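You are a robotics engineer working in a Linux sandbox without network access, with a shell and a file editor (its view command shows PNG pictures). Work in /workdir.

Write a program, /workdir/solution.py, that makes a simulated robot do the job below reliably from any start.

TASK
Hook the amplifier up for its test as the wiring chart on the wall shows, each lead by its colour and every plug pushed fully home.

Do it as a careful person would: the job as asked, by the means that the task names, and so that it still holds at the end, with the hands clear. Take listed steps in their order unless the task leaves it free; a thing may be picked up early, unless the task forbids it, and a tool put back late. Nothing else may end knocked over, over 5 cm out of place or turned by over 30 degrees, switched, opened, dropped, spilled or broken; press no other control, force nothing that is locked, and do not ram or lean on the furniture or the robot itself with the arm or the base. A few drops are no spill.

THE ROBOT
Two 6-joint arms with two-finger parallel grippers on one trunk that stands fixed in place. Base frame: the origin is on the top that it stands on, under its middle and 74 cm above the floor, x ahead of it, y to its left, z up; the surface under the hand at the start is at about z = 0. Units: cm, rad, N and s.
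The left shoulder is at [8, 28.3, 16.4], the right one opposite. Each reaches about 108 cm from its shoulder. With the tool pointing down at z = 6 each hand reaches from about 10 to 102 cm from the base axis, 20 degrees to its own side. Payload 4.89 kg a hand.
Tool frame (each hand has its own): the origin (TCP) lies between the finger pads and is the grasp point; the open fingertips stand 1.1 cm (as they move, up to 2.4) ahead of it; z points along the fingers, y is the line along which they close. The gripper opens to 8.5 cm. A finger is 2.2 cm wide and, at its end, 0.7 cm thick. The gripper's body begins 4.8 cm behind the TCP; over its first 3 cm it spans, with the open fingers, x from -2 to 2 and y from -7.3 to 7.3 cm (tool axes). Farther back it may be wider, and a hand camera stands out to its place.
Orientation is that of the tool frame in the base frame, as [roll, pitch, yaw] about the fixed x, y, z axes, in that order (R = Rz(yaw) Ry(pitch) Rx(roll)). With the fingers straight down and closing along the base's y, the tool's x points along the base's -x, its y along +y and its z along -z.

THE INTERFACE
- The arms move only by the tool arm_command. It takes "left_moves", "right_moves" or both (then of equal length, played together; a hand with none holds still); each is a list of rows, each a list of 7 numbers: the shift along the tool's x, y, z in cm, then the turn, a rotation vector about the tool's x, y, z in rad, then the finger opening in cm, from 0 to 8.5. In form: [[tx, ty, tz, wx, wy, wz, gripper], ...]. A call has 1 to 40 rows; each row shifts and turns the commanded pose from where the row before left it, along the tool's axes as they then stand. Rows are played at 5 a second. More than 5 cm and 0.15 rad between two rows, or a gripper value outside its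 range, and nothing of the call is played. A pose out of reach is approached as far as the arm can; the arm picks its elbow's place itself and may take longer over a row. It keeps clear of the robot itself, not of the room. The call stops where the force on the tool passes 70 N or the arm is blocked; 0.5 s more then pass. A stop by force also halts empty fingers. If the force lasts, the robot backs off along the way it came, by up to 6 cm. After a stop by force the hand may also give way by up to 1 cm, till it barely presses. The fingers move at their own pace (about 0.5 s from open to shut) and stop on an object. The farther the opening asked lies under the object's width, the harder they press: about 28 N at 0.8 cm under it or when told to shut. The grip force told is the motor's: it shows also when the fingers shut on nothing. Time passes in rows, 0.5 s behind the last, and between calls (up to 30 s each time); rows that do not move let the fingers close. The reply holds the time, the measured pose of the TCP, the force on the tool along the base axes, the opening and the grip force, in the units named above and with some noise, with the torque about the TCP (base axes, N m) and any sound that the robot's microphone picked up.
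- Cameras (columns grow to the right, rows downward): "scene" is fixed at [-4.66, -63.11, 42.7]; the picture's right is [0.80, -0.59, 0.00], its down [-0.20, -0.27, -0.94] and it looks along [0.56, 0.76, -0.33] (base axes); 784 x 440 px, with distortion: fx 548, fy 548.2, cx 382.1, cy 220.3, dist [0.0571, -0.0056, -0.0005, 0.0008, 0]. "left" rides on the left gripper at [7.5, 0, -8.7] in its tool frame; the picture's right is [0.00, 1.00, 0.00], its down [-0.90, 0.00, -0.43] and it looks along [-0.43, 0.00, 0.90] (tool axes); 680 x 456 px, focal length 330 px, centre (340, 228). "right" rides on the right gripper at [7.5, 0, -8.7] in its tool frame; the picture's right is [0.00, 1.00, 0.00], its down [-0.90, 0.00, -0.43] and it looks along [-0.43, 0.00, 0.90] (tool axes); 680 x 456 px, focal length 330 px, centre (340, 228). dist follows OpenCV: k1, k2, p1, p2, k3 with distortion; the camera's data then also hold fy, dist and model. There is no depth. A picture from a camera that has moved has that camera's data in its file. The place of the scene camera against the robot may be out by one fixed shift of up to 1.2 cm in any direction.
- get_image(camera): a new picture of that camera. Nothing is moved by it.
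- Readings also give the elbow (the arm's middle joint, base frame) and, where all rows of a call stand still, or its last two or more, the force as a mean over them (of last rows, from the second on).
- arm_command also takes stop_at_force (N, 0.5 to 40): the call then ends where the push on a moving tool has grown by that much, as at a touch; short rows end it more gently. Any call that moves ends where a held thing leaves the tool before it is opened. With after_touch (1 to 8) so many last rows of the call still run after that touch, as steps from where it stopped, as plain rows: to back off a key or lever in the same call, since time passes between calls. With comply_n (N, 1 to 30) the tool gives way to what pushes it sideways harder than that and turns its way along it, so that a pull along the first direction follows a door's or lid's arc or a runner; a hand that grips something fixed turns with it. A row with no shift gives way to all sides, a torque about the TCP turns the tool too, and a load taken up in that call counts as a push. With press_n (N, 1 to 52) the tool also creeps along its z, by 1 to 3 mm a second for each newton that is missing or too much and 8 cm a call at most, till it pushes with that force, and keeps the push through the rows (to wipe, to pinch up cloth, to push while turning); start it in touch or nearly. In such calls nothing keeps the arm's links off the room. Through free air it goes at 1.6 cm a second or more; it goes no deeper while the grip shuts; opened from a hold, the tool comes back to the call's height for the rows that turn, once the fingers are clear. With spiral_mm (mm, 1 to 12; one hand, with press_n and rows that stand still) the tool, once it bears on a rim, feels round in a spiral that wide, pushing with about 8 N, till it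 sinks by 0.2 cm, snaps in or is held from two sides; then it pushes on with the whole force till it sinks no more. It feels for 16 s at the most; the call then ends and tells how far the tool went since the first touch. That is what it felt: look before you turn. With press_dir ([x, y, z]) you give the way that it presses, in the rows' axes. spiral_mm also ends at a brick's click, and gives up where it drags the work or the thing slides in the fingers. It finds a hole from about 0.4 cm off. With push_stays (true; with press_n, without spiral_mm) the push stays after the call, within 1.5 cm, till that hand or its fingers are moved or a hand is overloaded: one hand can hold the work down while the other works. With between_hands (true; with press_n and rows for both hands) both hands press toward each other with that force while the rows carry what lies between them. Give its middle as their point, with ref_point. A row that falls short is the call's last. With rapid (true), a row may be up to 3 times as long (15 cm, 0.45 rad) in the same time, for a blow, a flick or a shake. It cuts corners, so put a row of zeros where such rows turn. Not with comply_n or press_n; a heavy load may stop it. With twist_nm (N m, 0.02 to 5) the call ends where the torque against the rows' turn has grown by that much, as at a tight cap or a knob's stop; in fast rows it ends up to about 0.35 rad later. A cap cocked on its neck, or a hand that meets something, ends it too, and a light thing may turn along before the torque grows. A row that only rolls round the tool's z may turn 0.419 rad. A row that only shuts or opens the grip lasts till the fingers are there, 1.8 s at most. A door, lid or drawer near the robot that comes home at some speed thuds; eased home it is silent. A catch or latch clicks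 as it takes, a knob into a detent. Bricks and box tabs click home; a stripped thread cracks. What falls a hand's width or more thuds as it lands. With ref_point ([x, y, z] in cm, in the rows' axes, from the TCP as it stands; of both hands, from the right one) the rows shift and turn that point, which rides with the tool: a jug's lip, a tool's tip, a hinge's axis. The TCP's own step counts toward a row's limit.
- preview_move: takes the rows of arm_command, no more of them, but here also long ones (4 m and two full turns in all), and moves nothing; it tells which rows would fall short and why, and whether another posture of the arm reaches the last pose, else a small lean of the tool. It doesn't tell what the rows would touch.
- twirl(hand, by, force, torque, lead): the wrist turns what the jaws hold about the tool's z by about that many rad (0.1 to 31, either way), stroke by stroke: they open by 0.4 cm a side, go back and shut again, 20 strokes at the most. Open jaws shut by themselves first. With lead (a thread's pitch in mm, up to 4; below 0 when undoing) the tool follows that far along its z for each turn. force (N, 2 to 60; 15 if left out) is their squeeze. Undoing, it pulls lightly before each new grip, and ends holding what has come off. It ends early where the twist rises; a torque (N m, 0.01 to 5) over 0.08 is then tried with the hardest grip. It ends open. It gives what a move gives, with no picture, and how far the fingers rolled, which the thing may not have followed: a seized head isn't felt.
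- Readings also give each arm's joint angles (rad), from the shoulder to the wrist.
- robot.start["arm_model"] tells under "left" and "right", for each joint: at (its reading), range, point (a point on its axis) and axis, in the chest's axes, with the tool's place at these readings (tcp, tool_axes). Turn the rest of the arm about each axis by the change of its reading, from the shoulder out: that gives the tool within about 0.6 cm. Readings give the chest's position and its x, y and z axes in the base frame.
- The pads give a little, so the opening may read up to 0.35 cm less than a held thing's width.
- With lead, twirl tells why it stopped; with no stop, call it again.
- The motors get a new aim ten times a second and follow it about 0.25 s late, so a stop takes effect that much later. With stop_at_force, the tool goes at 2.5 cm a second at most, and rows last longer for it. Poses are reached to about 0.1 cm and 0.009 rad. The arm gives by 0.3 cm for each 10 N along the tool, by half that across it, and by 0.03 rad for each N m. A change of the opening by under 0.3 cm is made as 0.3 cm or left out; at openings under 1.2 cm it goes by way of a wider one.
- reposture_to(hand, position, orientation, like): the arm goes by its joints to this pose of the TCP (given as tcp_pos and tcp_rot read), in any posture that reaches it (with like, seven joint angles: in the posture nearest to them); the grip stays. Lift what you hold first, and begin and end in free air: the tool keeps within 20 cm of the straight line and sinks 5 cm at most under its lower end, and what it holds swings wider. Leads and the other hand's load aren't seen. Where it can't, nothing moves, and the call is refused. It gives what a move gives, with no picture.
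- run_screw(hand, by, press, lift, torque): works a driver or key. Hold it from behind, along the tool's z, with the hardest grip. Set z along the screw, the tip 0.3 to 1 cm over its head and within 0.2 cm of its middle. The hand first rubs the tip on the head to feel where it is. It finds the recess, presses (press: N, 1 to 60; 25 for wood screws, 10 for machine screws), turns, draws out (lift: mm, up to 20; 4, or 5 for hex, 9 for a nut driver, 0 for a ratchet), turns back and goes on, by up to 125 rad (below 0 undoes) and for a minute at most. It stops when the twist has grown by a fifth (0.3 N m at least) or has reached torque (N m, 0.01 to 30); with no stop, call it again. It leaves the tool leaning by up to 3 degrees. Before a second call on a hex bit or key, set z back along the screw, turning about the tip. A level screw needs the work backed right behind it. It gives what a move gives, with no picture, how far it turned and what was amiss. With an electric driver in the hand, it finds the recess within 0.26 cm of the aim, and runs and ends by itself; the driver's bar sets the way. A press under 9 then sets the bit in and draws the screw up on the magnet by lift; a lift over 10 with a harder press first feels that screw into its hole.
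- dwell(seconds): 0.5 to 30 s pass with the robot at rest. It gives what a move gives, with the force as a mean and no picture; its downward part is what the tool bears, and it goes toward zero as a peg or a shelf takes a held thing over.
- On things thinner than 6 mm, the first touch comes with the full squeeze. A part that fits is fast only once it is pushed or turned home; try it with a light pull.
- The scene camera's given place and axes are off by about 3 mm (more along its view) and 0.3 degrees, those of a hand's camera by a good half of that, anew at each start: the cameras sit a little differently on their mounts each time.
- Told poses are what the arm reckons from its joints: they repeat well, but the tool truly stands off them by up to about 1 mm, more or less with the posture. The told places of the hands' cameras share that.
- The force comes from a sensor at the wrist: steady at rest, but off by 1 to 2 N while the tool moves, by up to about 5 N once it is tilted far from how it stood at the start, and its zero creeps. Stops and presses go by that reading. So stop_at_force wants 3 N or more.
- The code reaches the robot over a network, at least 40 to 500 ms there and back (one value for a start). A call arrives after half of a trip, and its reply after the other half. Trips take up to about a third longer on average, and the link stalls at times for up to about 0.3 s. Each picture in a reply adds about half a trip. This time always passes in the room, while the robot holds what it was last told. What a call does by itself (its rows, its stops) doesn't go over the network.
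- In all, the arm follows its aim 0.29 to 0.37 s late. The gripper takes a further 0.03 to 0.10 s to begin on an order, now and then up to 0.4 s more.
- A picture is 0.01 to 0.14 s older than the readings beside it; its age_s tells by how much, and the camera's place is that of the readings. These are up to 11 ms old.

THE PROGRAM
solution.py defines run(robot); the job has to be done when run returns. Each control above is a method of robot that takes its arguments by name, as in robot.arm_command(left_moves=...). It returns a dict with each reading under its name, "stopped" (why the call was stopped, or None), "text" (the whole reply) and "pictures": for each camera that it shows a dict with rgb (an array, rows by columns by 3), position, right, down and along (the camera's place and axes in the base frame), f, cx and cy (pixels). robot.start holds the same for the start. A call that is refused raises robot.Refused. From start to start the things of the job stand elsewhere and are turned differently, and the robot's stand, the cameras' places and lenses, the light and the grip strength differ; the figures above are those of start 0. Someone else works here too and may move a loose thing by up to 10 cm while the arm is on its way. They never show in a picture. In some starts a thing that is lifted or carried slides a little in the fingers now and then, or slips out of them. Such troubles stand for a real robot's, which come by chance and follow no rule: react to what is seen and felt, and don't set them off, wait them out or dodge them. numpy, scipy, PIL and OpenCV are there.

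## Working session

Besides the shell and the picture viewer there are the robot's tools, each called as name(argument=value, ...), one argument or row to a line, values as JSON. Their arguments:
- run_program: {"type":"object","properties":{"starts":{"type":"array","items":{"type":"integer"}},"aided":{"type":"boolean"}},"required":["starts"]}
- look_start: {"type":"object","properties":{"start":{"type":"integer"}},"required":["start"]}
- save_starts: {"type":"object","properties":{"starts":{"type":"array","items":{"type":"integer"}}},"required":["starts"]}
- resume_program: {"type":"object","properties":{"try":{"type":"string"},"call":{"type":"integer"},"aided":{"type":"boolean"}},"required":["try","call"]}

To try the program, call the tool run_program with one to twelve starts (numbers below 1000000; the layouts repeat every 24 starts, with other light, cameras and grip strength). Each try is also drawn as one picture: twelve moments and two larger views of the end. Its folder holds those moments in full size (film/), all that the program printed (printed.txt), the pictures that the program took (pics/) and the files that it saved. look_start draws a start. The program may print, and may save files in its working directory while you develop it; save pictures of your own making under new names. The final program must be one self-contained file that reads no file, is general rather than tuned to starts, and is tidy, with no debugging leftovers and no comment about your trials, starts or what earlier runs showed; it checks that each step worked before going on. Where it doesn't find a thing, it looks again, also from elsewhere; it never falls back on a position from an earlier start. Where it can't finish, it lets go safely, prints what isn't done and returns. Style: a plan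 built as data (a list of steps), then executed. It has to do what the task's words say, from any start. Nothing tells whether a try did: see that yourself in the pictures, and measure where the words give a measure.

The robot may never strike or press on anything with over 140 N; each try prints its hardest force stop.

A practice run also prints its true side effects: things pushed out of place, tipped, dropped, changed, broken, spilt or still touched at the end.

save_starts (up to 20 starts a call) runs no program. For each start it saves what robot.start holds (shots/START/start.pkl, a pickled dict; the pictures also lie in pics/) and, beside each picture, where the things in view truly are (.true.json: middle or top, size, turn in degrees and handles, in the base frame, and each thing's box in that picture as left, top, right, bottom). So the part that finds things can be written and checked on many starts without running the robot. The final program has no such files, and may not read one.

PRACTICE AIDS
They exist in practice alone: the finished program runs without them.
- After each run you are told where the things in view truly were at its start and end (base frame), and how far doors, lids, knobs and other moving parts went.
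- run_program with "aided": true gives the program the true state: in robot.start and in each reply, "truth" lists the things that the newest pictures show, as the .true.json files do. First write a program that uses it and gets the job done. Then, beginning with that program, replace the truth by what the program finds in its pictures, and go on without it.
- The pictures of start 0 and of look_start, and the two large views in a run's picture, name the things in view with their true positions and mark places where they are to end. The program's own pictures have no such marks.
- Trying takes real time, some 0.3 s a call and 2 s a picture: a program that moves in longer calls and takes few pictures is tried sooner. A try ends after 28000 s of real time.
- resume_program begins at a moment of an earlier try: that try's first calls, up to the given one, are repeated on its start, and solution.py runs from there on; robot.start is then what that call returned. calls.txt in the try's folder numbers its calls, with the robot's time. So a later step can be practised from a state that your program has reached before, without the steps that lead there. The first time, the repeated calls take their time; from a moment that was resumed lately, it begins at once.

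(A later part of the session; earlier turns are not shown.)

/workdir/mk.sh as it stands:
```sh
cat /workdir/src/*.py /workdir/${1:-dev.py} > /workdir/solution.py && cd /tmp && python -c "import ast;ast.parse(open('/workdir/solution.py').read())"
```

```bash
cd /workdir; sed -n 1,300p src/d_job.py
```

```text
# ---------------------------------------------------------------- the job

class Job:
    """What is known of the bench, and the steps that the plan is made of."""

    def __init__(self, robot):
        self.robot = robot
        self.hand = Hand(robot, "left")
        self.rest = self.hand.pose
        self.room = Room(robot.start)
        self.mount = np.zeros(6)
        self.chart = None       # the lead's colour for each socket
        self.order = []         # in which the leads are connected
        self.loose = []         # the loose plugs as last seen
        self.home = set()       # the sockets whose plugs have snapped home
        self.doubtful = set()   # the sockets whose plugs do not look so
        self.misses = []        # where the fingers have failed to take hold
        self.fruitless = 0      # how many goes at a plug there have been since one went in
        self.caught = set()     # the leads that could not be carried by a plug when last tried

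    def travel(self, goal, outline=None, **options):
        """Go to a pose through free air, with the outline given if the hand holds something."""
        hand, yield_to_pull = self.hand, partial(self.give_way, outline)
        if outline is None:
            outline, yield_to_pull = hand_outline(hand.opening), self.shed
        if self.room.seated:
            options.setdefault("stop_at_force", TUG)
        for route in self.room.routes(hand.pose, goal, outline):
            if hand.can_reach(route):
                if hand.move(route, **options)["stopped"]:
                    yield_to_pull(hand.force)
                if not hand.is_at(goal):
                    raise Setback("the arm was held up on its way")
                return
        raise Setback("no clear way for the arm")

    def edge(self, shift, outline, step=1.0):
        """Move gently by a shift, or by as much of it as there is room for; tell whether nothing held it up."""
        way = shifted(self.hand.pose, np.outer(np.linspace(0, 1, 20), shift))
        spare = np.minimum.accumulate(self.room.margin(way, outline))
        return not self.hand.move(way[spare >= min(spare[0], 0)][-1], step, stop_at_force=6)["stopped"]

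    def give_way(self, outline, pull):
        """Follow a cord's pull a little and sink, so that it goes slack."""
        high = placed(outline, self.hand.pose)[:, 2].min() - TRAVEL_HEIGHT - 0.5
        self.edge(4 * level(bearing(pull)) - [0, 0, np.clip(high, 0, 8)], outline)

    def shed(self, pull):
        """Get a cord off the empty fingers: open them wide, give way to it and rise straight up."""
        hand = self.hand
        for _ in range(4):
            if self.room.margin(hand.pose, hand_outline(WIDE))[0] > 0:
                hand.set_grip(WIDE)
            self.give_way(hand_outline(hand.grip), pull)
            if self.edge([0, 0, 14], hand_outline(hand.grip)):
                return
            pull = hand.force

    def picture(self):
        return View(self.robot.get_image(camera="left")["pictures"]["left"], self.mount)

    def look_at(self, target, angles, distance):
        """A picture of the target from about this distance, with about these tool angles."""
        choices = grid(np.arange(-0.6, 0.7, 0.3), np.arange(-0.45, 0.31, 0.15), np.arange(-0.15, 0.7, 0.15),
                       [0, 4, 8], [-0.5, -0.25, 0, 0.25, 0.5])
        choices = choices[np.argsort(choices ** 2 @ [1, 6, 6, 0.01, 3.5])]
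        aim = np.column_stack([choices[:, 4], np.full(len(choices), -0.27), np.ones(len(choices))])
        aim *= ((distance + choices[:, 3]) / np.linalg.norm(aim, axis=1))[:, None]
        poses = poses_with(CAMERA_AT + aim @ CAMERA_AXES.T, target, angles + choices[:, :3])
        for batch in np.array_split(poses, 20):
            for pose in batch[self.room.margin(batch, hand_outline(self.hand.opening), TRAVEL_HEIGHT + 1) > 1][:2]:
                try:
                    self.travel(pose)
                    return self.picture()
                except Setback:
                    continue
        raise Setback("no place to look from")

    def park(self):
        right = Hand(self.robot, "right")
        right.move(PARKED)
        if not right.is_at(PARKED[-1]):
            raise Setback("the right arm is not out of the way")

    def find_bench(self):
        """Find the side wall and the housings' fronts, from up where the hand starts."""
        view = self.picture()
        face, edge = bench_ends(view, 0), bench_ends(view, 1)
        if face is None or edge is None:
            self.hand.move(shifted(self.hand.pose, [0, -4, 2]))
            raise Setback("the ends of the bench are not in sight")
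        self.room.face, self.room.wall = face + 0.2, edge + 0.8

    def survey(self):
        """Find the sockets, and with them how the camera sits on the hand."""
        room = self.room
        views = [self.look_at([room.face, room.wall - aside, RING_HEIGHT], angles, distance)
                 for aside, *angles, distance in SURVEY]
        found = fit_sockets(views, room.face, room.wall)
        if found is None:
            raise Setback("the sockets were not all found")
        room.sockets, self.mount = found
        room.face = room.sockets[:, 0].mean()

    def read_chart(self):
        room = self.room
        x, middle = room.face + BACK_WALL, room.sockets[:, 1].mean() - 3
        view = self.look_at([x, middle, 30.0], [0.0, 1.25, 0.0], 36)
        self.chart = chart_lines(view, x, middle)
        if self.chart is None:
            raise Setback("the chart could not be read")

    # Loose plugs

    def sockets_of(self, colour):
        return [socket for socket, wanted in enumerate(self.chart) if wanted == colour]

    def free_sockets(self, colour):
        return [socket for socket in self.sockets_of(colour) if socket not in self.room.seated]

    def plugs_of(self, colour):
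        return [plug for plug in self.loose if plug.colour == colour]

    def scan(self, place, distance, least):
        """Look down at a place and note which loose plugs lie there now."""
        room = self.room
        bench = BenchMap(self.look_at([*place[:2], 0.0], FROM_ABOVE, distance), room)
        pixels, loose = bench.view.pixels, []
        for colour in filter(self.free_sockets, PLUGS):
            seated = [pixels(room.sockets[i] - [2, 0, 0]) for i, c in room.seated.items() if c == colour]
            shown = [plug for plug in bench.plugs(colour) if plug.score > least and bench.shows(plug)
                     and all(np.linalg.norm(at - pixels(plug.middle)) > 25 for at in seated)]
            elsewhere = [plug for plug in self.plugs_of(colour) if not bench.shows(plug, 1.0)
                         and all(np.linalg.norm(plug.middle - other.middle) > 2.5 for other in shown)]
            loose += sorted(shown + elsewhere, key=lambda plug: plug.score < CLEARLY)[:2 - len(seated)]
        self.loose = loose
        return bench

    def scans(self, rounds):
        """Look the bench over, the nearest places first."""
        room = self.room
        for back, distance, least in rounds:
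            ys = room.sockets[0, 1] - np.arange(0.25 * distance, ROW_LENGTH - 0.25 * distance, 0.8 * distance)
            for y in sorted(ys, key=lambda y: abs(y - self.hand.pose[1])):
                yield self.scan([room.face - back, y], distance, least)

    def search(self, colours, rounds=SEARCH):
        """Look till these leads' loose plugs are all known, or the rounds are over."""
        for _ in itertools.chain([None], self.scans(rounds)):
            if all(len(self.plugs_of(colour)) >= len(self.free_sockets(colour)) for colour in colours):
                return

    def close_look(self, plug):
        """The plug as it lies now, seen from right above; None if it is not there."""
        for _ in range(3):
            was = plug.middle
            bench = self.scan(plug.points(-BODY - 1.0), 26, min(CLEARLY, max(plug.score - 0.1, 0.28)))
            shown = [other for other in self.plugs_of(plug.colour) if other.bench is bench]
            if not shown:
                break
            plug = min(shown, key=lambda other: np.linalg.norm(other.middle - was))
            if np.linalg.norm(plug.middle - was) < 3.5:
                return plug
        self.loose = [other for other in self.loose if other.colour != plug.colour]
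        return None

    def choose_order(self):
        """Order the leads so that few plugs are under other leads when their turn comes."""
        self.search(PLUGS, SEARCH[:2])
        harm = Counter()
        for first, then in itertools.permutations(PLUGS, 2):
            courses = loops(self.room, self.sockets_of(first))
            left, right = self.room.sockets[self.sockets_of(first), 1]
            for plug in self.plugs_of(then):
                hampered = chance_covered(plug.middle, courses) + 0.4 * (right < plug.middle[1] < left)
                hard_to_see, hard_to_reach = then == "black", ramp(self.room.wall - plug.middle[1], 14, 8)
                harm[first, then] += hampered * (1 + hard_to_see + hard_to_reach)
            for plug in self.plugs_of(first):
                under = plug.bench.clutter(plug.bench.likeness[then], plug.points(-1.8), plug.heading, 4.0, 4.0)
                harm[first, then] += min(1.2, 2 * under)
        self.order = min(itertools.permutations(PLUGS),
                         key=lambda order: sum(harm[pair] for pair in itertools.combinations(order, 2)))

    def next_pair(self, colour):
        """The plug to be connected next and its socket: the first one is to open the lead's bend."""
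        plugs, sockets = sorted(self.plugs_of(colour), key=lambda plug: -plug.middle[1]), self.free_sockets(colour)
        ys = self.room.sockets[sockets, 1]
        if len(plugs) == 1:
            return plugs[0], sockets[np.argmin(abs(ys - plugs[0].middle[1]))]
        spread = [ys[0] - plugs[1].middle[1], plugs[0].middle[1] - ys[1]]
        side = np.argmin(spread) if min(spread) > 5.5 else np.argmax(spread)
        return plugs[side], sockets[side]

    # Handling

    def let_go(self, opening):
        """Open the fingers and rise to the height of travel, with no cord hanging on."""
        hand = self.hand
        hand.set_grip(opening)
        if hand.move(raised(hand.pose, hand_outline(opening)), 2.0, stop_at_force=6)["stopped"]:
            self.shed(hand.force)

    def is_holding(self, hold):
        return -0.3 < self.hand.opening - hold.width < 0.15

    def with_misses(self, holds):
        """The holds, with those put back that are like one that has failed."""
        return cheapest(replace(hold, cost=hold.cost + 2.5 * sum(np.linalg.norm(hold.take[:2] - miss) < 1.5
                                                                 for miss in self.misses)) for hold in holds)

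    @contextmanager
    def taken(self, holds):
        """Take hold in the first way that the arm can manage; let go and rise afterwards."""
        hand = self.hand
        self.misses.append(holds[0].take[:2])
        for hold in holds[:6]:
            above = raised(hold.take, hand_outline(hold.opening))
            if hand.can_reach([above, hold.take]):
                break
        else:
            raise Setback("the plug is out of reach")
        hand.grip = hold.opening
        self.travel(above)
        try:
            hand.move(hold.take, 0.5, stop_at_force=8)
            if hand.pose[2] > hold.take[2] + 0.3:
                raise Setback("something is in the fingers' way")
            if np.abs(hand.pose - hold.take)[:3].max() > 0.08:
                hand.move(hold.take)
            hand.set_grip(0.0)
            if hold.front is None and not self.is_holding(hold):    # a cord may hang higher up
                hand.set_grip(hold.opening)
                hand.move(shifted(hold.take, [0, 0, 2.0]), stop_at_force=8)
                hand.set_grip(0.0)
            if not self.is_holding(hold):
                raise Setback("the fingers did not take a clean hold")
            self.misses.pop()
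            yield hold
        finally:
            self.let_go(hold.width + SLACK)

    def carry(self, hold, goal, harder=0.0):
        """Lift what is held and bring it down to a pose; where its cord catches, go by a higher way."""
        hand, outline = self.hand, hold.outline()
        for extra, tug in (np.array(CARRYING) + [0, harder]).tolist():
            with suppress(Setback):
                hand.move(raised(hand.pose, outline, extra), 2.0, stop_at_force=tug)
                self.travel(raised(goal, outline, extra), outline, stop_at_force=tug)
                hand.move(goal, 1.0, stop_at_force=tug)
            if not self.is_holding(hold):
                raise Setback("the lead slipped out of the fingers")
            if hand.is_at(goal):
                return
        raise Caught("the lead is caught")

    def draw_out(self, hold):
        """Draw the held plug back if its front lies under something."""
        plug, pin = hold.plug, PLUGS[hold.plug.colour][1]
        if plug.bench.clutter(plug.surroundings, plug.points(pin / 2), plug.heading, pin + 1.6, 2.8) > 0.25:
            self.edge([0, 0, 0.2] - (pin + 1.3) * level(plug.heading), hold.outline(), 0.5)

    def put_back(self, hold):
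        """Lay the held plug down where it came from, or failing that as near the bench as it gets."""
        try:
            self.carry(hold, shifted(hold.take, [0, 0, 0.2]))
        except Setback:
            if self.is_holding(hold):
                self.edge([0, 0, hold.take[2] + 0.5 - self.hand.pose[2]], hold.outline())

    @contextmanager
    def lifted(self, holds):
        """Take a plug in order to carry it, and put it back if that comes to nothing."""
        with self.taken(holds) as hold:
            try:
                self.draw_out(hold)
                yield hold
            except Setback as setback:
                if isinstance(setback, Caught):
                    self.caught.add(hold.plug.colour)
                if self.is_holding(hold):
                    self.put_back(hold)
                raise

    def move_aside(self, holds):
        """Bring a plug to another place on the bench, and expect it there."""
        if holds[0].front is None:
            with self.taken([hold for hold in holds if hold.front is None]) as hold:
                self.hand.move([shifted(hold.take, [0, 0, 0.7]), hold.leave], 0.5, stop_at_force=8)
        else:
            with self.lifted([hold for hold in holds if hold.front is not None]) as hold:
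                self.carry(hold, hold.leave)
        hold.plug.front = hold.plug.front + (hold.leave - hold.take)[:3] * [1, 1, 0]

    def advance(self, step, free, angles):
        """A step toward the socket that gives way to the sideways load and keeps the hand's angles."""
        hand = self.hand
        return hand.nudge([step, 0, 0] + GIVE * (hand.force - free), (angles + hand.pose[3:]) / 2)
```

```bash
cd /workdir; sed -n 300,540p src/d_job.py; cat ev.sh
```

```text
    def enter(self, hold):
        """Bring the pin into the socket under a light push; if it meets the rim, feel round for the hole."""
        hand, pin = self.hand, PLUGS[hold.plug.colour][1]
        inside, ahead = hold.leave[0] - 0.6 * pin, tool_axes(hand.pose)[0].tolist()
        hand.stand(int(8 + 3 * pin), press_n=7, press_dir=ahead)
        entered = hand.pose[0] > inside
        if not entered:
            text = hand.stand(5, press_n=8, spiral_mm=7, press_dir=ahead)["text"]
            entered = hand.pose[0] > inside or "it sank" in text or "snap" in text
        if not entered and self.is_holding(hold):
            hand.move(shifted(hand.pose, [-pin - 0.7, 0, 0]), 0.5)
            raise Setback("the pin did not find the hole")

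    def push(self, home, free, most, snaps):
        """Push to a pose or a little beyond, till one more snap and then firmly; tell how hard it ended."""
        hand, stalled = self.hand, 0
        for _ in range(45):
            heard, force = hand.snaps > snaps, free[0] - hand.force[0]
            self.advance(0.0 if force > most else 0.2, free, home[3:])
            stalled += force > most
            if heard and force > FIRM or stalled > 8 or hand.pose[0] > home[0] + 0.6:
                break
        force = free[0] - hand.force[0]
        self.advance(-0.02 * max(force, 0), free, home[3:])
        return force

    def insert(self, holds, socket):
        """Take a plug, bring it to the socket and push it in as far as the grip allows."""
        hand, pin = self.hand, PLUGS[holds[0].plug.colour][1]
        with self.lifted(holds) as hold:
            self.carry(hold, shifted(hold.leave, [-pin - 0.7, 0, 0]))
            free, snaps = hand.force, hand.snaps
            self.enter(hold)
            self.loose.remove(hold.plug)
            self.room.seated[socket] = hold.plug.colour
            if self.is_holding(hold):
                self.push(hold.leave, free, 30, snaps)
            if hand.snaps > snaps:
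                self.home.add(socket)
            if pin < 1.0:       # so short a pin can snap in askew
                self.doubtful.add(socket)

    def press(self, socket):
        """Push a plug that may not be home yet, with the fingers' edges behind its body."""
        hand, room = self.hand, self.room
        if socket not in room.seated or socket in self.home - self.doubtful:
            return
        radius, pin = PLUGS[room.seated[socket]]
        others, outline = room.without(socket), hand_outline(2 * radius + SLACK)
        homes = poses_with([-BODY - PAD / 2, 0, 1.4], room.sockets[socket], grid([0], [0], ROLLS))
        behind = shifted(homes, [-pin, 0, 0])
        best = np.argmin(tightness(others, homes, outline) + tightness(others, behind, outline) + ROLLS)
        hand.grip = 2 * radius + SLACK
        self.travel(raised(behind[best], outline))
        try:
            hand.move(behind[best], 0.5, stop_at_force=6)
            if not hand.is_at(behind[best]):
                raise Setback("something is in the fingers' way")
            hand.set_grip(0.85)
            snaps = hand.snaps
            force = self.push(homes[best], hand.force, 46, snaps)
        finally:
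            self.let_go(2 * radius + SLACK)
        self.doubtful.discard(socket)
        if hand.snaps > snaps:
            self.home.add(socket)
        elif force < 20:
            self.home.discard(socket)
            del room.seated[socket]
        elif socket not in self.home:
            self.unplug(socket)

    def unplug(self, socket):
        """Pull out a plug that will not go home, and lay it on the bench for a new try."""
        hand, others, colour = self.hand, self.room.without(socket), self.room.seated[socket]
        radius, pin = PLUGS[colour]
        place = others.sockets[socket] * [1, 1, 0] + [-pin - 6, 0, radius]
        plug = Plug(colour, place, 0.0, 1.0, self.scan(place - [4, 0, 0], 26, CLEARLY))
        holds = into_socket(holds_askew(plug, others, 0.0), others, socket)[:1]
        laid = onto_bench(holds, others, partial(self.unwelcome, plug, []))
        if not laid:
            raise Setback(f"the plug sticks in {SOCKETS[socket][0]}")
        with self.taken([replace(laid[0], take=holds[0].leave)]) as hold:
            out = shifted(hold.take, [-pin - 1.5, 0, 0])
            hand.move(out, 0.2, stop_at_force=30)
            if not hand.is_at(out) or not self.is_holding(hold):
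                raise Setback(f"the plug sticks in {SOCKETS[socket][0]}")
            del self.room.seated[socket]
            self.put_back(replace(hold, take=hold.leave))

    # Leads

    def unwelcome(self, plug, first, middles):
        """The cost of a plug's places: under leads that go first, past its partner, its cord on other plugs."""
        cost = 5 * sum(chance_covered(middles, loops(self.room, self.sockets_of(colour))) for colour in first)
        behind = np.arange(2.0, 12.0)[:, None]
        cords = middles[:, None] - behind * [1, 0, 0] + (plug.middle - middles[:, None]) * (behind / 16) ** 2
        for other in self.loose:
            if other is not plug:
                cost = cost + 4 * ramp(np.linalg.norm(cords - other.middle, axis=-1).min(1), 2.6, 1.8)
            if other is not plug and other.colour == plug.colour:
                side = np.sign(plug.middle[1] - other.middle[1])
                cost = cost + 8 * ramp(side * (middles[:, 1] - other.middle[1]), 3.2, 0.5)
        return cost

    def clear_way(self, colour):
        """Lay aside the loose plugs over which this lead would come to lie."""
        self.loose = []
        self.search(PLUGS, SEARCH[:1])
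        courses = loops(self.room, self.sockets_of(colour))
        for plug in [plug for plug in self.loose if plug.colour != colour]:
            plug = chance_covered(plug.middle, courses) > 0.55 and self.close_look(plug)
            if plug:
                first = {colour, *filter(self.free_sockets, self.order[:self.order.index(plug.colour)])}
                unwelcome = partial(self.unwelcome, plug, first)
                holds = onto_bench(holds_on(plug, self.room), self.room, unwelcome)
                if holds and holds[0].cost < min(unwelcome(plug.middle[None])[0], 5):
                    with suppress(Setback):
                        self.move_aside(holds)

    def fish_out(self, colour, plug=None):
        """Lift a lead's loose end into the open by its cord, as its plug is hidden, caught or hard to get at."""
        room = self.room
        self.caught.discard(colour)

        def remoteness(places):
            if plug:
                return 0.3 * np.abs(np.linalg.norm(places - plug.middle, axis=1) - 9)
            return sum(0.3 * np.abs(np.linalg.norm(places - room.sockets[socket], axis=1) - 28)
                       for socket in self.sockets_of(colour) if socket in room.seated)

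        def holds_in(benches):
            holds = self.with_misses(hold for bench in benches
                                     for hold in out_by_the_cord(bench, room, colour, remoteness))
            if not holds:
                raise Setback(f"the {colour} lead's loose end is out of reach")
            return holds

        place = plug.points(-BODY - 3) if plug else holds_in(self.scans(SEARCH[:1]))[0].take
        holds = holds_in([self.scan(place, 26, CLEARLY)])
        if np.linalg.norm(holds[0].take[:2] - place[:2]) > 2.5:
            holds = holds_in([self.scan(holds[0].take, 26, CLEARLY)])
        self.loose = [other for other in self.loose if other.colour != colour]
        with self.taken(holds) as hold:
            self.misses.append(hold.take[:2])
            self.carry(hold, hold.leave, min(1.5 * self.fruitless, 8))

    def connect_plug(self, plug, socket):
        """Put a plug into its socket or, if it lies badly for that, bring it to a handier place."""
        room = self.room
        holds = self.with_misses(holds_on(plug, room))
        direct = into_socket(holds, room, socket)
        cost = direct[0].cost - self.fruitless if direct else np.inf
        aside = []
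        if cost > HANDY:
            unwelcome = partial(self.unwelcome, plug, [])
            aside = cheapest(onto_bench(holds, room, unwelcome) + self.with_misses(by_the_cord(plug, room, unwelcome)))
        least = min([cost] + [hold.cost for hold in aside])
        self.fruitless += 1
        if plug.colour in self.caught or least > AWKWARD + 2 * self.fruitless or self.fruitless % 5 == 0:
            self.fish_out(plug.colour, plug)
        elif aside and aside[0].cost < cost + 1:
            self.move_aside(aside)
        else:
            self.insert(direct, socket)
            self.press(socket)
            if socket in room.seated:
                self.fruitless = 0

    def connect(self, colour):
        """Bring a lead's loose plugs into their sockets."""
        missed = False      # whether the last close look found nothing
        for _ in range(12):
            if not self.free_sockets(colour):
                return
            self.search([colour])
            sighted, socket = self.next_pair(colour) if self.plugs_of(colour) else (None, None)
            plug = sighted and self.close_look(sighted)
            if plug:
                self.connect_plug(plug, socket)
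            elif missed or not sighted:
                self.fruitless += 1
                self.fish_out(colour)
            missed = not (plug or missed)
        raise Setback(f"the {colour} lead is not connected yet")

    def inspect(self):
        """See from above which sockets have their plugs, and which of these are fully home."""
        room, bench = self.room, None
        for socket, centre in enumerate(room.sockets):
            if bench is None or abs(bench.view.eye[1] - centre[1]) > 8:
                bench = BenchMap(self.look_at(centre - [3, 5, 0], FROM_ABOVE, 24), room, centre[2])
            gap = bench.standoff(self.chart[socket], centre)
            if gap is not None:
                room.seated[socket] = self.chart[socket]
            if socket in self.home and (gap is None or gap > 0.1):
                self.doubtful.add(socket)

    def withdraw(self):
        self.travel(self.rest)

    def plan(self):
        """The steps for what is left to do."""
        steps = []
        for colour in filter(self.free_sockets, self.order):
            steps += [("clear_way", colour), ("connect", colour)]
        return steps + [("inspect",)] + [("press", socket) for socket in range(len(SOCKETS))] + [("withdraw",)]

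    def execute(self, steps, needed=False):
        """Carry the steps out, each with several tries; tell whether all worked."""
        worked = True
        for name, *arguments in steps:
            for _ in range(TRIES):
                try:
                    getattr(self, name)(*arguments)
                    break
                except (Setback, self.robot.Refused) as setback:
                    print(name, *arguments, "-", setback)
            else:
                worked = False
                if needed:
                    break
        return worked


def run(robot):
    job = Job(robot)
    if not job.execute([("park",), ("find_bench",), ("survey",), ("read_chart",), ("choose_order",)], needed=True):
        print("Not done: no lead is connected.")
        return
    for _ in range(ROUNDS):
        job.execute(job.plan())
        undone = [name for socket, (name, _) in enumerate(SOCKETS) if socket not in job.home - job.doubtful]
        if not undone:
            print("All six leads are connected and every plug is home.")
            return
    print("Not done: no plug is fully home in", ", ".join(undone))
# key events of a run (only what is not routine)
python - "$@" <<'PY'
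import sys,re
for run in sys.argv[1].split(','):
    print('##',run); out=[]
    for l in open(f'/workdir/runs/{run}/log.txt'):
        l=l.rstrip()
        if l.startswith('note'): out.append(re.sub(r"[',()]",'',l[5:]))
        elif l.startswith('take'):
            m=re.match(r'take (\w+)( \d+)? \[(\d+)\] (\S+) cost (\S+) clut (\S+) ang (.*) at (.*) to (.*)',l)
            if m[1]=='insert' and float(m[5])<2 and len(sys.argv)<3: out.append(f'{m[2].strip()}@{m[3]}')
            else: out.append(f"\n  {m[1]}{m[2] or ''}@{m[3]} {m[4]} c{m[5]}/{m[6]} "+re.sub(r'\.? +',' ',m[7]+('' if m[1]=='insert' else m[8]+m[9])))
        elif l.startswith('!!') and not l.startswith('!! connect the'): out.append('\n  '+l)
        elif 'spiral' in l: out.append('sp' if 'it sank' in l else '\n  '+l[:260])
        elif 'stopped in' in l: out.append('STOP'+re.sub(r' +',' ',re.search(r'\[\d+\]',l)[0]+re.search(r'F \[.*?\]',l)[0][2:]))
        elif 'preview' in l: out.append('pv')
    print(' '.join(out))
PY
```

```bash
cd /workdir; ls old; cp -r src old/src_023; sh mk.sh; ls runs | tail -30
```

```text
dev1.py
src1
src_014
src_018
src_021
src_022
src_022b
019_start9
020_start8
021_start16
021_start17
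021_start18
021_start20
021_start21
021_start23
021_start24
021_start27
021_start29
021_start32
021_start33
021_start63
022_start100
022_start102
022_start103
022_start106
022_start107
022_start108
022_start109
022_start110
022_start115
022_start118
022_start97
022_start98
023_start97
024_start106
025_start106
026_start106
```

run_program(
  starts=[119,132,130,111,116,101,127,104,105,117,121,126],
)

```text
start 119: the program ran to its end; ended at 1223 s after 580 calls; force stops 0; side effects: none; picture: runs/027_start119/film.png
truly, at the start (base frame, cm): blue patch lead middle [22.9, 35.0, 0.4]; blue plug middle [35.2, 40.1, 0.8], turned 104.0 degrees; blue plug middle [34.4, 32.9, 0.8], turned 95.0 degrees; white patch lead middle [23.6, 52.5, 0.3]; white plug middle [34.7, 49.9, 0.6], turned 65.0 degrees; white plug middle [32.7, 45.6, 0.6], turned 65.0 degrees; red patch lead middle [30.8, 7.3, 0.4]; red plug middle [40.6, 13.1, 0.6], turned 109.0 degrees; red plug middle [42.2, 8.5, 0.6], turned 107.0 degrees; black patch lead middle [24.9, 26.7, 0.3]; black plug middle [36.0, 25.5, 0.6], turned 71.0 degrees; black plug middle [34.5, 20.8, 0.6], turned 70.0 degrees; yellow patch lead middle [31.7, -17.0, 0.3]; yellow plug middle [43.0, -14.9, 0.6], turned 88.0 degrees; yellow plug middle [42.8, -19.7, 0.6], turned 88.0 degrees; green patch lead middle [26.5, 5.1, 0.3]
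truly, at the end (base frame, cm): blue patch lead middle [36.0, 42.5, 2.1]; blue plug middle [47.0, 52.7, 4.0], turned 90.0 degrees; blue plug middle [47.0, 32.5, 4.0], turned 90.0 degrees; white patch lead middle [35.7, 36.3, 1.9]; white plug middle [46.2, 44.3, 4.0], turned 90.0 degrees; white plug middle [46.2, 27.7, 4.0], turned 90.0 degrees; red patch lead middle [35.7, 30.6, 2.0]; red plug middle [46.2, 39.3, 4.0], turned 90.0 degrees; red plug middle [46.2, 22.9, 3.9], turned 90.0 degrees; black patch lead middle [35.7, 9.7, 2.0]; black plug middle [46.0, 18.1, 4.0], turned 90.0 degrees; black plug middle [46.0, 1.1, 4.0], turned 90.0 degrees; yellow patch lead middle [36.2, 2.7, 2.1]; yellow plug middle [46.2, 13.3, 4.0], turned 90.0 degrees; yellow plug middle [46.2, -7.9, 4.0], turned 90.0 degrees; green patch lead middle [37.3, -4.2, 1.9]
All six leads are connected and every plug is home.
real 1738

start 132: the program ran to its end; ended at 1263 s after 597 calls; force stops 0; side effects: none; picture: runs/027_start132/film.png
truly, at the start (base frame, cm): blue patch lead middle [24.4, 21.5, 0.3]; blue plug middle [32.9, 28.9, 0.8], turned 111.0 degrees; blue plug middle [36.9, 25.3, 0.8], turned 118.0 degrees; white patch lead middle [25.2, 46.9, 0.3]; white plug middle [36.5, 48.9, 0.6], turned 88.0 degrees; white plug middle [36.3, 44.1, 0.6], turned 88.0 degrees; red patch lead middle [18.3, 12.6, 0.3]; red plug middle [29.3, 10.7, 0.6], turned 70.0 degrees; red plug middle [28.1, 6.4, 0.6], turned 68.0 degrees; black patch lead middle [22.0, 18.1, 0.6]; black plug middle [34.0, 19.8, 0.7], turned 89.0 degrees; black plug middle [31.8, 14.8, 0.6], turned 90.0 degrees; yellow patch lead middle [23.9, -21.1, 0.3]; yellow plug middle [32.7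, -13.8, 0.6], turned 117.0 degrees; yellow plug middle [34.9, -18.1, 0.6], turned 117.0 degrees; green patch lead middle [23.1, -10.0, 0.3]
truly, at the end (base frame, cm): blue patch lead middle [31.0, 37.6, 2.2]; blue plug middle [42.0, 27.5, 4.0], turned 90.0 degrees; white patch lead middle [30.7, 31.2, 2.0]; white plug middle [41.2, 22.7, 4.0], turned 90.0 degrees; red patch lead middle [30.7, 25.4, 2.1]; red plug middle [41.2, 17.9, 4.0], turned 90.0 degrees; black patch lead middle [32.9, 8.7, 2.7]; black plug middle [41.0, 13.1, 4.0], turned 90.0 degrees; black plug middle [41.0, -3.9, 4.0], turned 89.0 degrees; yellow patch lead middle [31.2, -2.1, 2.0]; yellow plug middle [41.2, 8.3, 4.0], turned 91.0 degrees; yellow plug middle [41.2, -12.9, 4.0], turned 90.0 degrees; green patch lead middle [32.1, -9.1, 2.3]; green plug middle [42.0, 3.5, 4.0], turned 90.0 degrees; green plug middle [42.0, -22.3, 4.0], turned 90.0 degrees; supply leaflet middle [60.0, -72.5, 22.1], turned -90.0 degrees
connect white - the lead slipped out of the fingers
All six leads are connected and every plug is home.
real 1824

start 130: the program ran to its end; ended at 1185 s after 555 calls; force stops 0; side effects: none; picture: runs/027_start130/film.png
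truly, at the start (base frame, cm): blue patch lead middle [24.9, 38.7, 0.3]; blue plug middle [36.8, 41.0, 0.8], turned 89.0 degrees; blue plug middle [36.8, 36.2, 0.8], turned 89.0 degrees; white patch lead middle [21.1, 52.9, 0.3]; white plug middle [32.1, 49.7, 0.6], turned 61.0 degrees; white plug middle [29.7, 45.5, 0.6], turned 61.0 degrees; red patch lead middle [31.1, 16.2, 0.3]; red plug middle [42.3, 18.5, 0.6], turned 90.0 degrees; red plug middle [42.3, 13.7, 0.6], turned 90.0 degrees; black patch lead middle [27.5, 25.0, 0.3]; black plug middle [37.6, 29.8, 0.6], turned 103.0 degrees; black plug middle [38.7, 25.2, 0.6], turned 103.0 degrees; yellow patch lead middle [31.2, -18.1, 0.3]; yellow plug middle [40.7, -11.7, 0.6], turned 111.0 degrees; yellow plug middle [42.5, -16.2, 0.6], turned 111.0 degrees; green patch lead middle [24.5, 4.0, 0.3]
truly, at the end (base frame, cm): blue patch lead middle [36.0, 42.5, 2.1]; blue plug middle [47.0, 32.5, 4.0], turned 90.0 degrees; white patch lead middle [35.7, 36.1, 1.9]; white plug middle [46.2, 27.7, 4.0], turned 90.0 degrees; red patch lead middle [35.5, 31.2, 2.1]; red plug middle [46.1, 22.9, 3.9], turned 91.0 degrees; black patch lead middle [35.7, 9.7, 2.0]; black plug middle [46.0, 18.1, 4.0], turned 90.0 degrees; black plug middle [46.0, 1.1, 4.0], turned 90.0 degrees; yellow patch lead middle [36.2, 2.7, 2.2]; yellow plug middle [46.2, 13.3, 4.0], turned 90.0 degrees; yellow plug middle [46.1, -7.9, 3.9], turned 90.0 degrees; green patch lead middle [37.2, -4.2, 2.0]; green plug middle [47.0, 8.5, 4.0], turned 90.0 degrees; green plug middle [47.0, -17.3, 4.0], turned 90.0 degrees; rocker block middle [41.4, -33.0, 1.0], turned -94.0 degrees
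connect white - something is in the fingers' way
connect red - the lead slipped out of the fingers
All six leads are connected and every plug is home.
real 1657

start 111: the program ran to its end; ended at 1959 s after 859 calls; force stops 0; side effects: none; picture: runs/027_start111/film.png
truly, at the start (base frame, cm): blue patch lead middle [24.0, 29.2, 0.3]; blue plug middle [35.9, 32.0, 0.8], turned 92.0 degrees; blue plug middle [36.0, 27.2, 0.8], turned 92.0 degrees; white patch lead middle [25.3, 43.9, 0.3]; white plug middle [35.1, 49.6, 0.6], turned 108.0 degrees; white plug middle [36.6, 45.1, 0.6], turned 108.0 degrees; red patch lead middle [23.4, 11.9, 0.4]; red plug middle [34.2, 13.6, 0.6], turned 86.0 degrees; red plug middle [34.8, 9.1, 0.6], turned 86.0 degrees; black patch lead middle [26.7, 18.9, 0.4]; black plug middle [37.5, 22.0, 0.6], turned 94.0 degrees; black plug middle [37.8, 17.3, 0.6], turned 94.0 degrees; yellow patch lead middle [23.2, -24.2, 0.3]; yellow plug middle [31.1, -15.9, 0.6], turned 124.0 degrees; yellow plug middle [33.8, -19.9, 0.6], turned 124.0 degrees; green patch lead middle [19.9, -7.0, 0.3]
truly, at the end (base frame, cm): blue patch lead middle [31.1, 37.1, 2.1]; blue plug middle [42.0, 47.7, 4.0], turned 90.0 degrees; blue plug middle [42.0, 27.5, 4.0], turned 90.0 degrees; white patch lead middle [30.7, 31.3, 2.0]; white plug middle [41.2, 39.3, 4.0], turned 90.0 degrees; white plug middle [41.2, 22.7, 4.0], turned 90.0 degrees; red patch lead middle [35.1, 22.7, 3.1]; red plug middle [41.2, 17.9, 4.0], turned 90.0 degrees; red plug middle [41.2, 34.3, 4.0], turned 90.0 degrees; black patch lead middle [30.7, 4.6, 1.9]; black plug middle [41.0, 13.1, 4.0], turned 90.0 degrees; black plug middle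 [41.0, -3.9, 4.0], turned 90.0 degrees; yellow patch lead middle [31.2, -2.2, 2.1]; yellow plug middle [41.2, 8.3, 4.0], turned 90.0 degrees; yellow plug middle [41.2, -12.9, 4.0], turned 89.0 degrees; green patch lead middle [32.2, -9.6, 2.4]
connect black - the fingers did not take a clean hold
connect black - the fingers did not take a clean hold
connect red - the lead is caught
connect red - the lead is caught
connect red - the fingers did not take a clean hold
All six leads are connected and every plug is home.
real 2461

start 116: the program ran to its end; ended at 1340 s after 623 calls; force stops 0; side effects: none; picture: runs/027_start116/film.png
truly, at the start (base frame, cm): blue patch lead middle [23.2, 31.0, 0.5]; blue plug middle [36.3, 34.3, 0.7], turned 94.0 degrees; blue plug middle [33.9, 29.3, 0.7], turned 97.0 degrees; white patch lead middle [25.7, 40.3, 0.3]; white plug middle [36.9, 42.3, 0.6], turned 88.0 degrees; white plug middle [36.7, 37.5, 0.6], turned 88.0 degrees; red patch lead middle [17.8, 8.9, 0.3]; red plug middle [28.9, 11.8, 0.6], turned 93.0 degrees; red plug middle [29.1, 7.1, 0.6], turned 93.0 degrees; black patch lead middle [21.4, 22.7, 0.3]; black plug middle [30.8, 25.5, 0.6], turned 88.0 degrees; black plug middle [33.7, 21.3, 0.6], turned 94.0 degrees; yellow patch lead middle [21.4, -20.6, 0.3]; yellow plug middle [32.0, -16.3, 0.6], turned 100.0 degrees; yellow plug middle [32.8, -21.0, 0.6], turned 100.0 degrees; green patch lead middle [19.7, -1.7, 0.3]
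truly, at the end (base frame, cm): blue patch lead middle [31.2, 36.7, 2.0]; blue plug middle [42.0, 47.7, 4.0], turned 90.0 degrees; blue plug middle [42.0, 27.5, 4.0], turned 90.0 degrees; white patch lead middle [31.2, 33.1, 1.9]; white plug middle [41.2, 39.3, 4.0], turned 90.0 degrees; white plug middle [41.2, 22.7, 4.0], turned 90.0 degrees; red patch lead middle [30.7, 25.3, 2.0]; red plug middle [41.2, 34.3, 4.0], turned 90.0 degrees; red plug middle [41.2, 17.9, 4.0], turned 90.0 degrees; black patch lead middle [32.9, 9.3, 2.6]; black plug middle [40.9, 13.1, 3.9], turned 89.0 degrees; black plug middle [40.9, -3.8, 3.9], turned 87.0 degrees; yellow patch lead middle [31.2, -1.9, 2.1]; yellow plug middle [41.2, 8.3, 4.0], turned 91.0 degrees; yellow plug middle [41.2, -12.9, 4.0], turned 90.0 degrees; green patch lead middle [32.2, -9.2, 2.2]
connect green - something is in the fingers' way
All six leads are connected and every plug is home.
real 2024

start 101: the program ran to its end; ended at 1406 s after 631 calls; force stops 0; side effects: none; picture: runs/027_start101/film.png
truly, at the start (base frame, cm): blue patch lead middle [24.6, 37.1, 0.3]; blue plug middle [36.3, 39.9, 0.8], turned 96.0 degrees; blue plug middle [36.7, 35.2, 0.8], turned 92.0 degrees; white patch lead middle [24.5, 44.1, 0.4]; white plug middle [36.0, 49.3, 0.6], turned 107.0 degrees; white plug middle [34.7, 43.7, 0.6], turned 103.0 degrees; red patch lead middle [21.8, 3.9, 0.3]; red plug middle [32.8, 6.9, 0.6], turned 93.0 degrees; red plug middle [33.1, 2.1, 0.6], turned 93.0 degrees; black patch lead middle [23.4, 18.8, 0.3]; black plug middle [34.5, 20.1, 0.6], turned 84.0 degrees; black plug middle [34.1, 15.4, 0.6], turned 84.0 degrees; yellow patch lead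 middle [15.4, -8.7, 0.4]; yellow plug middle [26.4, -11.1, 0.6], turned 67.0 degrees; yellow plug middle [24.7, -15.8, 0.6], turned 64.0 degrees; green patch lead middle [23.2, -5.3, 0.3]
truly, at the end (base frame, cm): blue patch lead middle [34.7, 36.4, 3.7]; blue plug middle [42.0, 47.7, 4.0], turned 90.0 degrees; blue plug middle [42.0, 27.5, 4.0], turned 90.0 degrees; white patch lead middle [30.7, 31.0, 1.9]; white plug middle [41.2, 39.3, 4.0], turned 90.0 degrees; white plug middle [41.2, 22.7, 4.0], turned 90.0 degrees; red patch lead middle [30.6, 25.4, 2.3]; red plug middle [41.2, 34.3, 4.0], turned 90.0 degrees; red plug middle [41.2, 17.9, 4.0], turned 90.0 degrees; black patch lead middle [30.7, 5.0, 1.9]; black plug middle [41.0, 13.1, 4.0], turned 91.0 degrees; black plug middle [41.0, -3.9, 4.0], turned 90.0 degrees; yellow patch lead middle [31.2, -2.2, 2.2]; yellow plug middle [41.2, 8.3, 4.0], turned 90.0 degrees; yellow plug middle [41.2, -12.9, 4.0], turned 90.0 degrees; green patch lead middle [32.3, -9.3, 1.9]
connect blue - the lead is caught
connect blue - the lead is caught
All six leads are connected and every plug is home.
real 2056

start 127: the program ran to its end; ended at 1067 s after 490 calls; force stops 0; side effects: none; picture: runs/027_start127/film.png
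truly, at the start (base frame, cm): blue patch lead middle [28.8, 55.3, 0.8]; blue plug middle [40.6, 52.0, 0.8], turned 62.0 degrees; blue plug middle [38.3, 47.8, 0.8], turned 62.0 degrees; white patch lead middle [19.3, 56.8, 0.3]; white plug middle [30.3, 59.6, 0.6], turned 92.0 degrees; white plug middle [30.5, 54.8, 0.6], turned 92.0 degrees; red patch lead middle [28.9, 23.2, 0.3]; red plug middle [39.2, 28.2, 0.6], turned 104.0 degrees; red plug middle [40.3, 23.5, 0.6], turned 104.0 degrees; black patch lead middle [29.3, 39.6, 0.3]; black plug middle [40.5, 39.7, 0.6], turned 78.0 degrees; black plug middle [39.5, 35.0, 0.6], turned 78.0 degrees; yellow patch lead middle [18.3, 4.4, 0.4]; yellow plug middle [29.6, 4.2, 0.6], turned 78.0 degrees; yellow plug middle [28.7, -0.4, 0.6], turned 76.0 degrees; green patch lead middle [26.8, 8.8, 0.3]
truly, at the end (base frame, cm): blue patch lead middle [36.0, 52.6, 2.1]; blue plug middle [47.0, 42.5, 4.0], turned 90.0 degrees; white patch lead middle [35.6, 46.1, 2.0]; white plug middle [46.2, 37.7, 4.0], turned 90.0 degrees; red patch lead middle [35.7, 40.6, 2.0]; red plug middle [46.2, 32.9, 4.0], turned 90.0 degrees; black patch lead middle [38.1, 23.9, 2.8]; black plug middle [46.0, 28.1, 4.0], turned 90.0 degrees; black plug middle [45.9, 11.2, 4.0], turned 88.0 degrees; yellow patch lead middle [36.2, 12.9, 2.1]; yellow plug middle [46.2, 23.3, 4.0], turned 90.0 degrees; yellow plug middle [46.2, 2.1, 4.0], turned 90.0 degrees; green patch lead middle [37.3, 5.8, 1.9]; green plug middle [47.0, 18.5, 4.0], turned 90.0 degrees; green plug middle [47.0, -7.3, 4.0], turned 90.0 degrees; rocker block middle [41.4, -23.0, 1.0], turned -94.0 degrees
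All six leads are connected and every plug is home.
real 1509

start 104: the program ran to its end; ended at 1299 s after 541 calls; force stops 0; side effects: none; picture: runs/027_start104/film.png
truly, at the start (base frame, cm): blue patch lead middle [29.2, 31.2, 0.5]; blue plug middle [41.1, 34.3, 0.8], turned 99.0 degrees; blue plug middle [41.1, 29.4, 0.7], turned 90.0 degrees; white patch lead middle [26.9, 33.8, 0.4]; white plug middle [35.9, 42.2, 0.6], turned 125.0 degrees; white plug middle [37.3, 36.4, 0.6], turned 119.0 degrees; red patch lead middle [24.5, 12.3, 0.3]; red plug middle [35.9, 11.3, 0.6], turned 73.0 degrees; red plug middle [34.5, 6.8, 0.6], turned 73.0 degrees; black patch lead middle [30.3, 24.3, 0.3]; black plug middle [41.3, 22.4, 0.6], turned 70.0 degrees; black plug middle [39.5, 18.1, 0.6], turned 68.0 degrees; yellow patch lead middle [21.7, -15.1, 0.3]; yellow plug middle [32.3, -10.9, 0.6], turned 100.0 degrees; yellow plug middle [33.1, -15.6, 0.6], turned 100.0 degrees; green patch lead middle [26.9, -4.5, 0.3]
truly, at the end (base frame, cm): blue patch lead middle [36.3, 36.5, 2.0]; blue plug middle [47.0, 27.5, 4.0], turned 90.0 degrees; white patch lead middle [36.2, 33.2, 1.9]; white plug middle [46.2, 22.7, 4.0], turned 90.0 degrees; red patch lead middle [35.6, 26.3, 2.0]; red plug middle [46.2, 17.9, 4.0], turned 90.0 degrees; black patch lead middle [35.9, 5.8, 2.0]; black plug middle [46.0, 13.1, 4.0], turned 90.0 degrees; black plug middle [46.0, -3.9, 4.0], turned 90.0 degrees; yellow patch lead middle [36.2, -2.3, 1.9]; yellow plug middle [46.2, 8.3, 4.0], turned 91.0 degrees; yellow plug middle [46.2, -12.9, 4.0], turned 89.0 degrees; green patch lead middle [37.2, -9.3, 2.2]; green plug middle [47.0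, 3.5, 4.0], turned 90.0 degrees; green plug middle [47.0, -22.3, 4.0], turned 90.0 degrees; rocker block middle [41.4, -38.0, 1.0], turned -94.0 degrees
All six leads are connected and every plug is home.
real 1850

start 105: the program ran to its end; ended at 1315 s after 603 calls; force stops 0; side effects: none; picture: runs/027_start105/film.png
truly, at the start (base frame, cm): blue patch lead middle [25.2, 37.1, 0.3]; blue plug middle [37.3, 38.8, 0.8], turned 87.0 degrees; blue plug middle [37.0, 34.1, 0.8], turned 87.0 degrees; white patch lead middle [21.0, 60.0, 0.3]; white plug middle [32.5, 58.8, 0.6], turned 68.0 degrees; white plug middle [30.7, 54.3, 0.6], turned 68.0 degrees; red patch lead middle [24.8, 14.3, 0.3]; red plug middle [35.6, 17.3, 0.6], turned 99.0 degrees; red plug middle [36.3, 12.6, 0.6], turned 99.0 degrees; black patch lead middle [23.8, 24.5, 0.3]; black plug middle [33.8, 29.5, 0.6], turned 104.0 degrees; black plug middle [35.0, 24.9, 0.6], turned 104.0 degrees; yellow patch lead middle [26.3, -8.6, 0.3]; yellow plug middle [37.6, -6.6, 0.6], turned 88.0 degrees; yellow plug middle [37.4, -11.4, 0.6], turned 88.0 degrees; green patch lead middle [14.5, 7.8, 0.3]
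truly, at the end (base frame, cm): blue patch lead middle [31.1, 47.6, 2.0]; blue plug middle [42.0, 57.7, 4.0], turned 90.0 degrees; blue plug middle [42.0, 37.5, 4.0], turned 90.0 degrees; white patch lead middle [30.7, 40.7, 1.9]; white plug middle [41.2, 49.3, 4.0], turned 90.0 degrees; white plug middle [41.2, 32.7, 4.0], turned 90.0 degrees; red patch lead middle [30.7, 35.5, 2.3]; red plug middle [41.2, 44.3, 4.0], turned 90.0 degrees; red plug middle [41.2, 28.0, 4.0], turned 88.0 degrees; black patch lead middle [30.7, 14.9, 1.9]; black plug middle [41.0, 23.1, 4.0], turned 90.0 degrees; black plug middle [41.0, 6.1, 4.0], turned 90.0 degrees; yellow patch lead middle [31.2, 7.6, 2.1]; yellow plug middle [41.2, 18.3, 4.0], turned 90.0 degrees; yellow plug middle [41.2, -2.9, 4.0], turned 90.0 degrees; green patch lead middle [32.2, 0.8, 2.1]
All six leads are connected and every plug is home.
real 1760

start 117: the program ran to its end; ended at 1364 s after 623 calls; force stops 0; side effects: none; picture: runs/027_start117/film.png
truly, at the start (base frame, cm): blue patch lead middle [25.8, 31.1, 0.5]; blue plug middle [38.7, 33.2, 0.8], turned 93.0 degrees; blue plug middle [36.7, 28.5, 0.7], turned 90.0 degrees; white patch lead middle [26.6, 34.8, 0.4]; white plug middle [33.9, 43.5, 0.6], turned 126.0 degrees; white plug middle [36.8, 39.8, 0.6], turned 127.0 degrees; red patch lead middle [29.6, 1.6, 0.3]; red plug middle [39.4, 7.5, 0.6], turned 112.0 degrees; red plug middle [40.9, 2.9, 0.6], turned 108.0 degrees; black patch lead middle [23.8, 23.4, 0.3]; black plug middle [34.8, 24.6, 0.6], turned 84.0 degrees; black plug middle [34.5, 19.8, 0.6], turned 81.0 degrees; yellow patch lead middle [26.4, -21.7, 0.3]; yellow plug middle [36.3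, -15.9, 0.6], turned 108.0 degrees; yellow plug middle [37.8, -20.4, 0.6], turned 108.0 degrees; green patch lead middle [19.9, -1.3, 0.4]
truly, at the end (base frame, cm): blue patch lead middle [42.9, 40.7, 2.0]; blue plug middle [47.0, 27.5, 4.0], turned 90.0 degrees; blue plug middle [47.0, 47.7, 4.0], turned 90.0 degrees; white patch lead middle [35.6, 31.2, 2.0]; white plug middle [46.2, 39.3, 4.0], turned 91.0 degrees; white plug middle [46.2, 22.7, 4.0], turned 90.0 degrees; red patch lead middle [35.6, 25.4, 2.2]; red plug middle [46.2, 34.3, 4.0], turned 90.0 degrees; red plug middle [46.2, 17.9, 4.0], turned 90.0 degrees; black patch lead middle [35.7, 5.0, 1.8]; black plug middle [46.0, 13.1, 4.0], turned 90.0 degrees; black plug middle [46.0, -3.9, 4.0], turned 90.0 degrees; yellow patch lead middle [36.8, -3.9, 2.3]; yellow plug middle [46.2, 8.3, 4.0], turned 90.0 degrees; yellow plug middle [46.2, -12.9, 4.0], turned 90.0 degrees; green patch lead middle [37.3, -8.4, 2.4]
All six leads are connected and every plug is home.
real 1972

start 121: the program ran to its end; ended at 1052 s after 483 calls; force stops 0; side effects: none; picture: runs/027_start121/film.png
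truly, at the start (base frame, cm): blue patch lead middle [29.6, 47.9, 0.3]; blue plug middle [41.1, 43.9, 0.8], turned 59.0 degrees; blue plug middle [38.7, 39.7, 0.8], turned 59.0 degrees; white patch lead middle [24.5, 58.5, 0.3]; white plug middle [35.9, 57.6, 0.6], turned 73.0 degrees; white plug middle [34.4, 53.0, 0.6], turned 73.0 degrees; red patch lead middle [31.1, 19.2, 0.3]; red plug middle [42.2, 16.6, 0.6], turned 65.0 degrees; red plug middle [40.1, 12.2, 0.6], turned 65.0 degrees; black patch lead middle [31.3, 29.7, 0.3]; black plug middle [42.0, 33.1, 0.6], turned 95.0 degrees; black plug middle [42.4, 28.3, 0.6], turned 95.0 degrees; yellow patch lead middle [30.9, -9.1, 0.3]; yellow plug middle [40.3, -2.6, 0.6], turned 112.0 degrees; yellow plug middle [42.2, -7.1, 0.6], turned 112.0 degrees; green patch lead middle [24.8, 6.6, 0.3]
truly, at the end (base frame, cm): blue patch lead middle [36.0, 47.5, 2.0]; blue plug middle [47.0, 57.7, 4.0], turned 90.0 degrees; blue plug middle [47.0, 37.5, 4.0], turned 90.0 degrees; white patch lead middle [35.7, 41.3, 1.9]; white plug middle [46.2, 49.3, 4.0], turned 90.0 degrees; white plug middle [46.2, 32.7, 4.0], turned 90.0 degrees; red patch lead middle [35.6, 35.5, 2.2]; red plug middle [46.2, 44.3, 4.0], turned 90.0 degrees; red plug middle [46.2, 27.9, 4.0], turned 90.0 degrees; black patch lead middle [35.7, 15.0, 1.9]; black plug middle [46.0, 23.1, 4.0], turned 90.0 degrees; black plug middle [46.0, 6.1, 4.0], turned 90.0 degrees; yellow patch lead middle [36.7, 6.3, 2.2]; yellow plug middle [46.2, 18.3, 4.0], turned 91.0 degrees; yellow plug middle [46.2, -2.9, 3.9], turned 90.0 degrees; green patch lead middle [37.3, 1.6, 2.6]
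All six leads are connected and every plug is home.
real 1553

start 126: the program ran to its end; ended at 1097 s after 539 calls; force stops 0; side effects: none; picture: runs/027_start126/film.png
truly, at the start (base frame, cm): blue patch lead middle [28.0, 38.0, 0.3]; blue plug middle [39.4, 42.3, 0.8], turned 99.0 degrees; blue plug middle [40.1, 37.5, 0.8], turned 99.0 degrees; white patch lead middle [28.2, 52.0, 0.3]; white plug middle [39.6, 52.5, 0.6], turned 80.0 degrees; white plug middle [38.8, 47.7, 0.6], turned 80.0 degrees; red patch lead middle [23.6, 8.2, 0.3]; red plug middle [33.8, 13.3, 0.6], turned 104.0 degrees; red plug middle [35.0, 8.7, 0.6], turned 104.0 degrees; black patch lead middle [31.0, 19.2, 0.3]; black plug middle [39.6, 26.4, 0.6], turned 118.0 degrees; black plug middle [41.8, 22.1, 0.6], turned 118.0 degrees; yellow patch lead middle [24.6, -9.3, 0.3]; yellow plug middle [36.0, -8.9, 0.6], turned 80.0 degrees; yellow plug middle [35.1, -13.7, 0.6], turned 80.0 degrees; green patch lead middle [23.1, -0.4, 0.3]
truly, at the end (base frame, cm): blue patch lead middle [36.0, 42.5, 2.1]; blue plug middle [47.0, 52.7, 4.0], turned 90.0 degrees; blue plug middle [47.0, 32.5, 4.0], turned 90.0 degrees; white patch lead middle [35.7, 36.3, 1.9]; white plug middle [46.2, 44.3, 4.0], turned 90.0 degrees; white plug middle [46.2, 27.7, 4.0], turned 90.0 degrees; red patch lead middle [35.8, 30.1, 2.1]; red plug middle [46.2, 39.3, 4.0], turned 90.0 degrees; red plug middle [46.2, 22.9, 4.0], turned 90.0 degrees; black patch lead middle [37.7, 13.6, 2.7]; black plug middle [46.0, 18.1, 3.9], turned 89.0 degrees; black plug middle [46.0, 1.1, 4.0], turned 89.0 degrees; yellow patch lead middle [36.7, 1.3, 2.2]; yellow plug middle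 [46.2, 13.3, 4.0], turned 90.0 degrees; yellow plug middle [46.2, -7.9, 4.0], turned 90.0 degrees; green patch lead middle [37.4, -3.4, 2.3]
All six leads are connected and every plug is home.
real 1615
```

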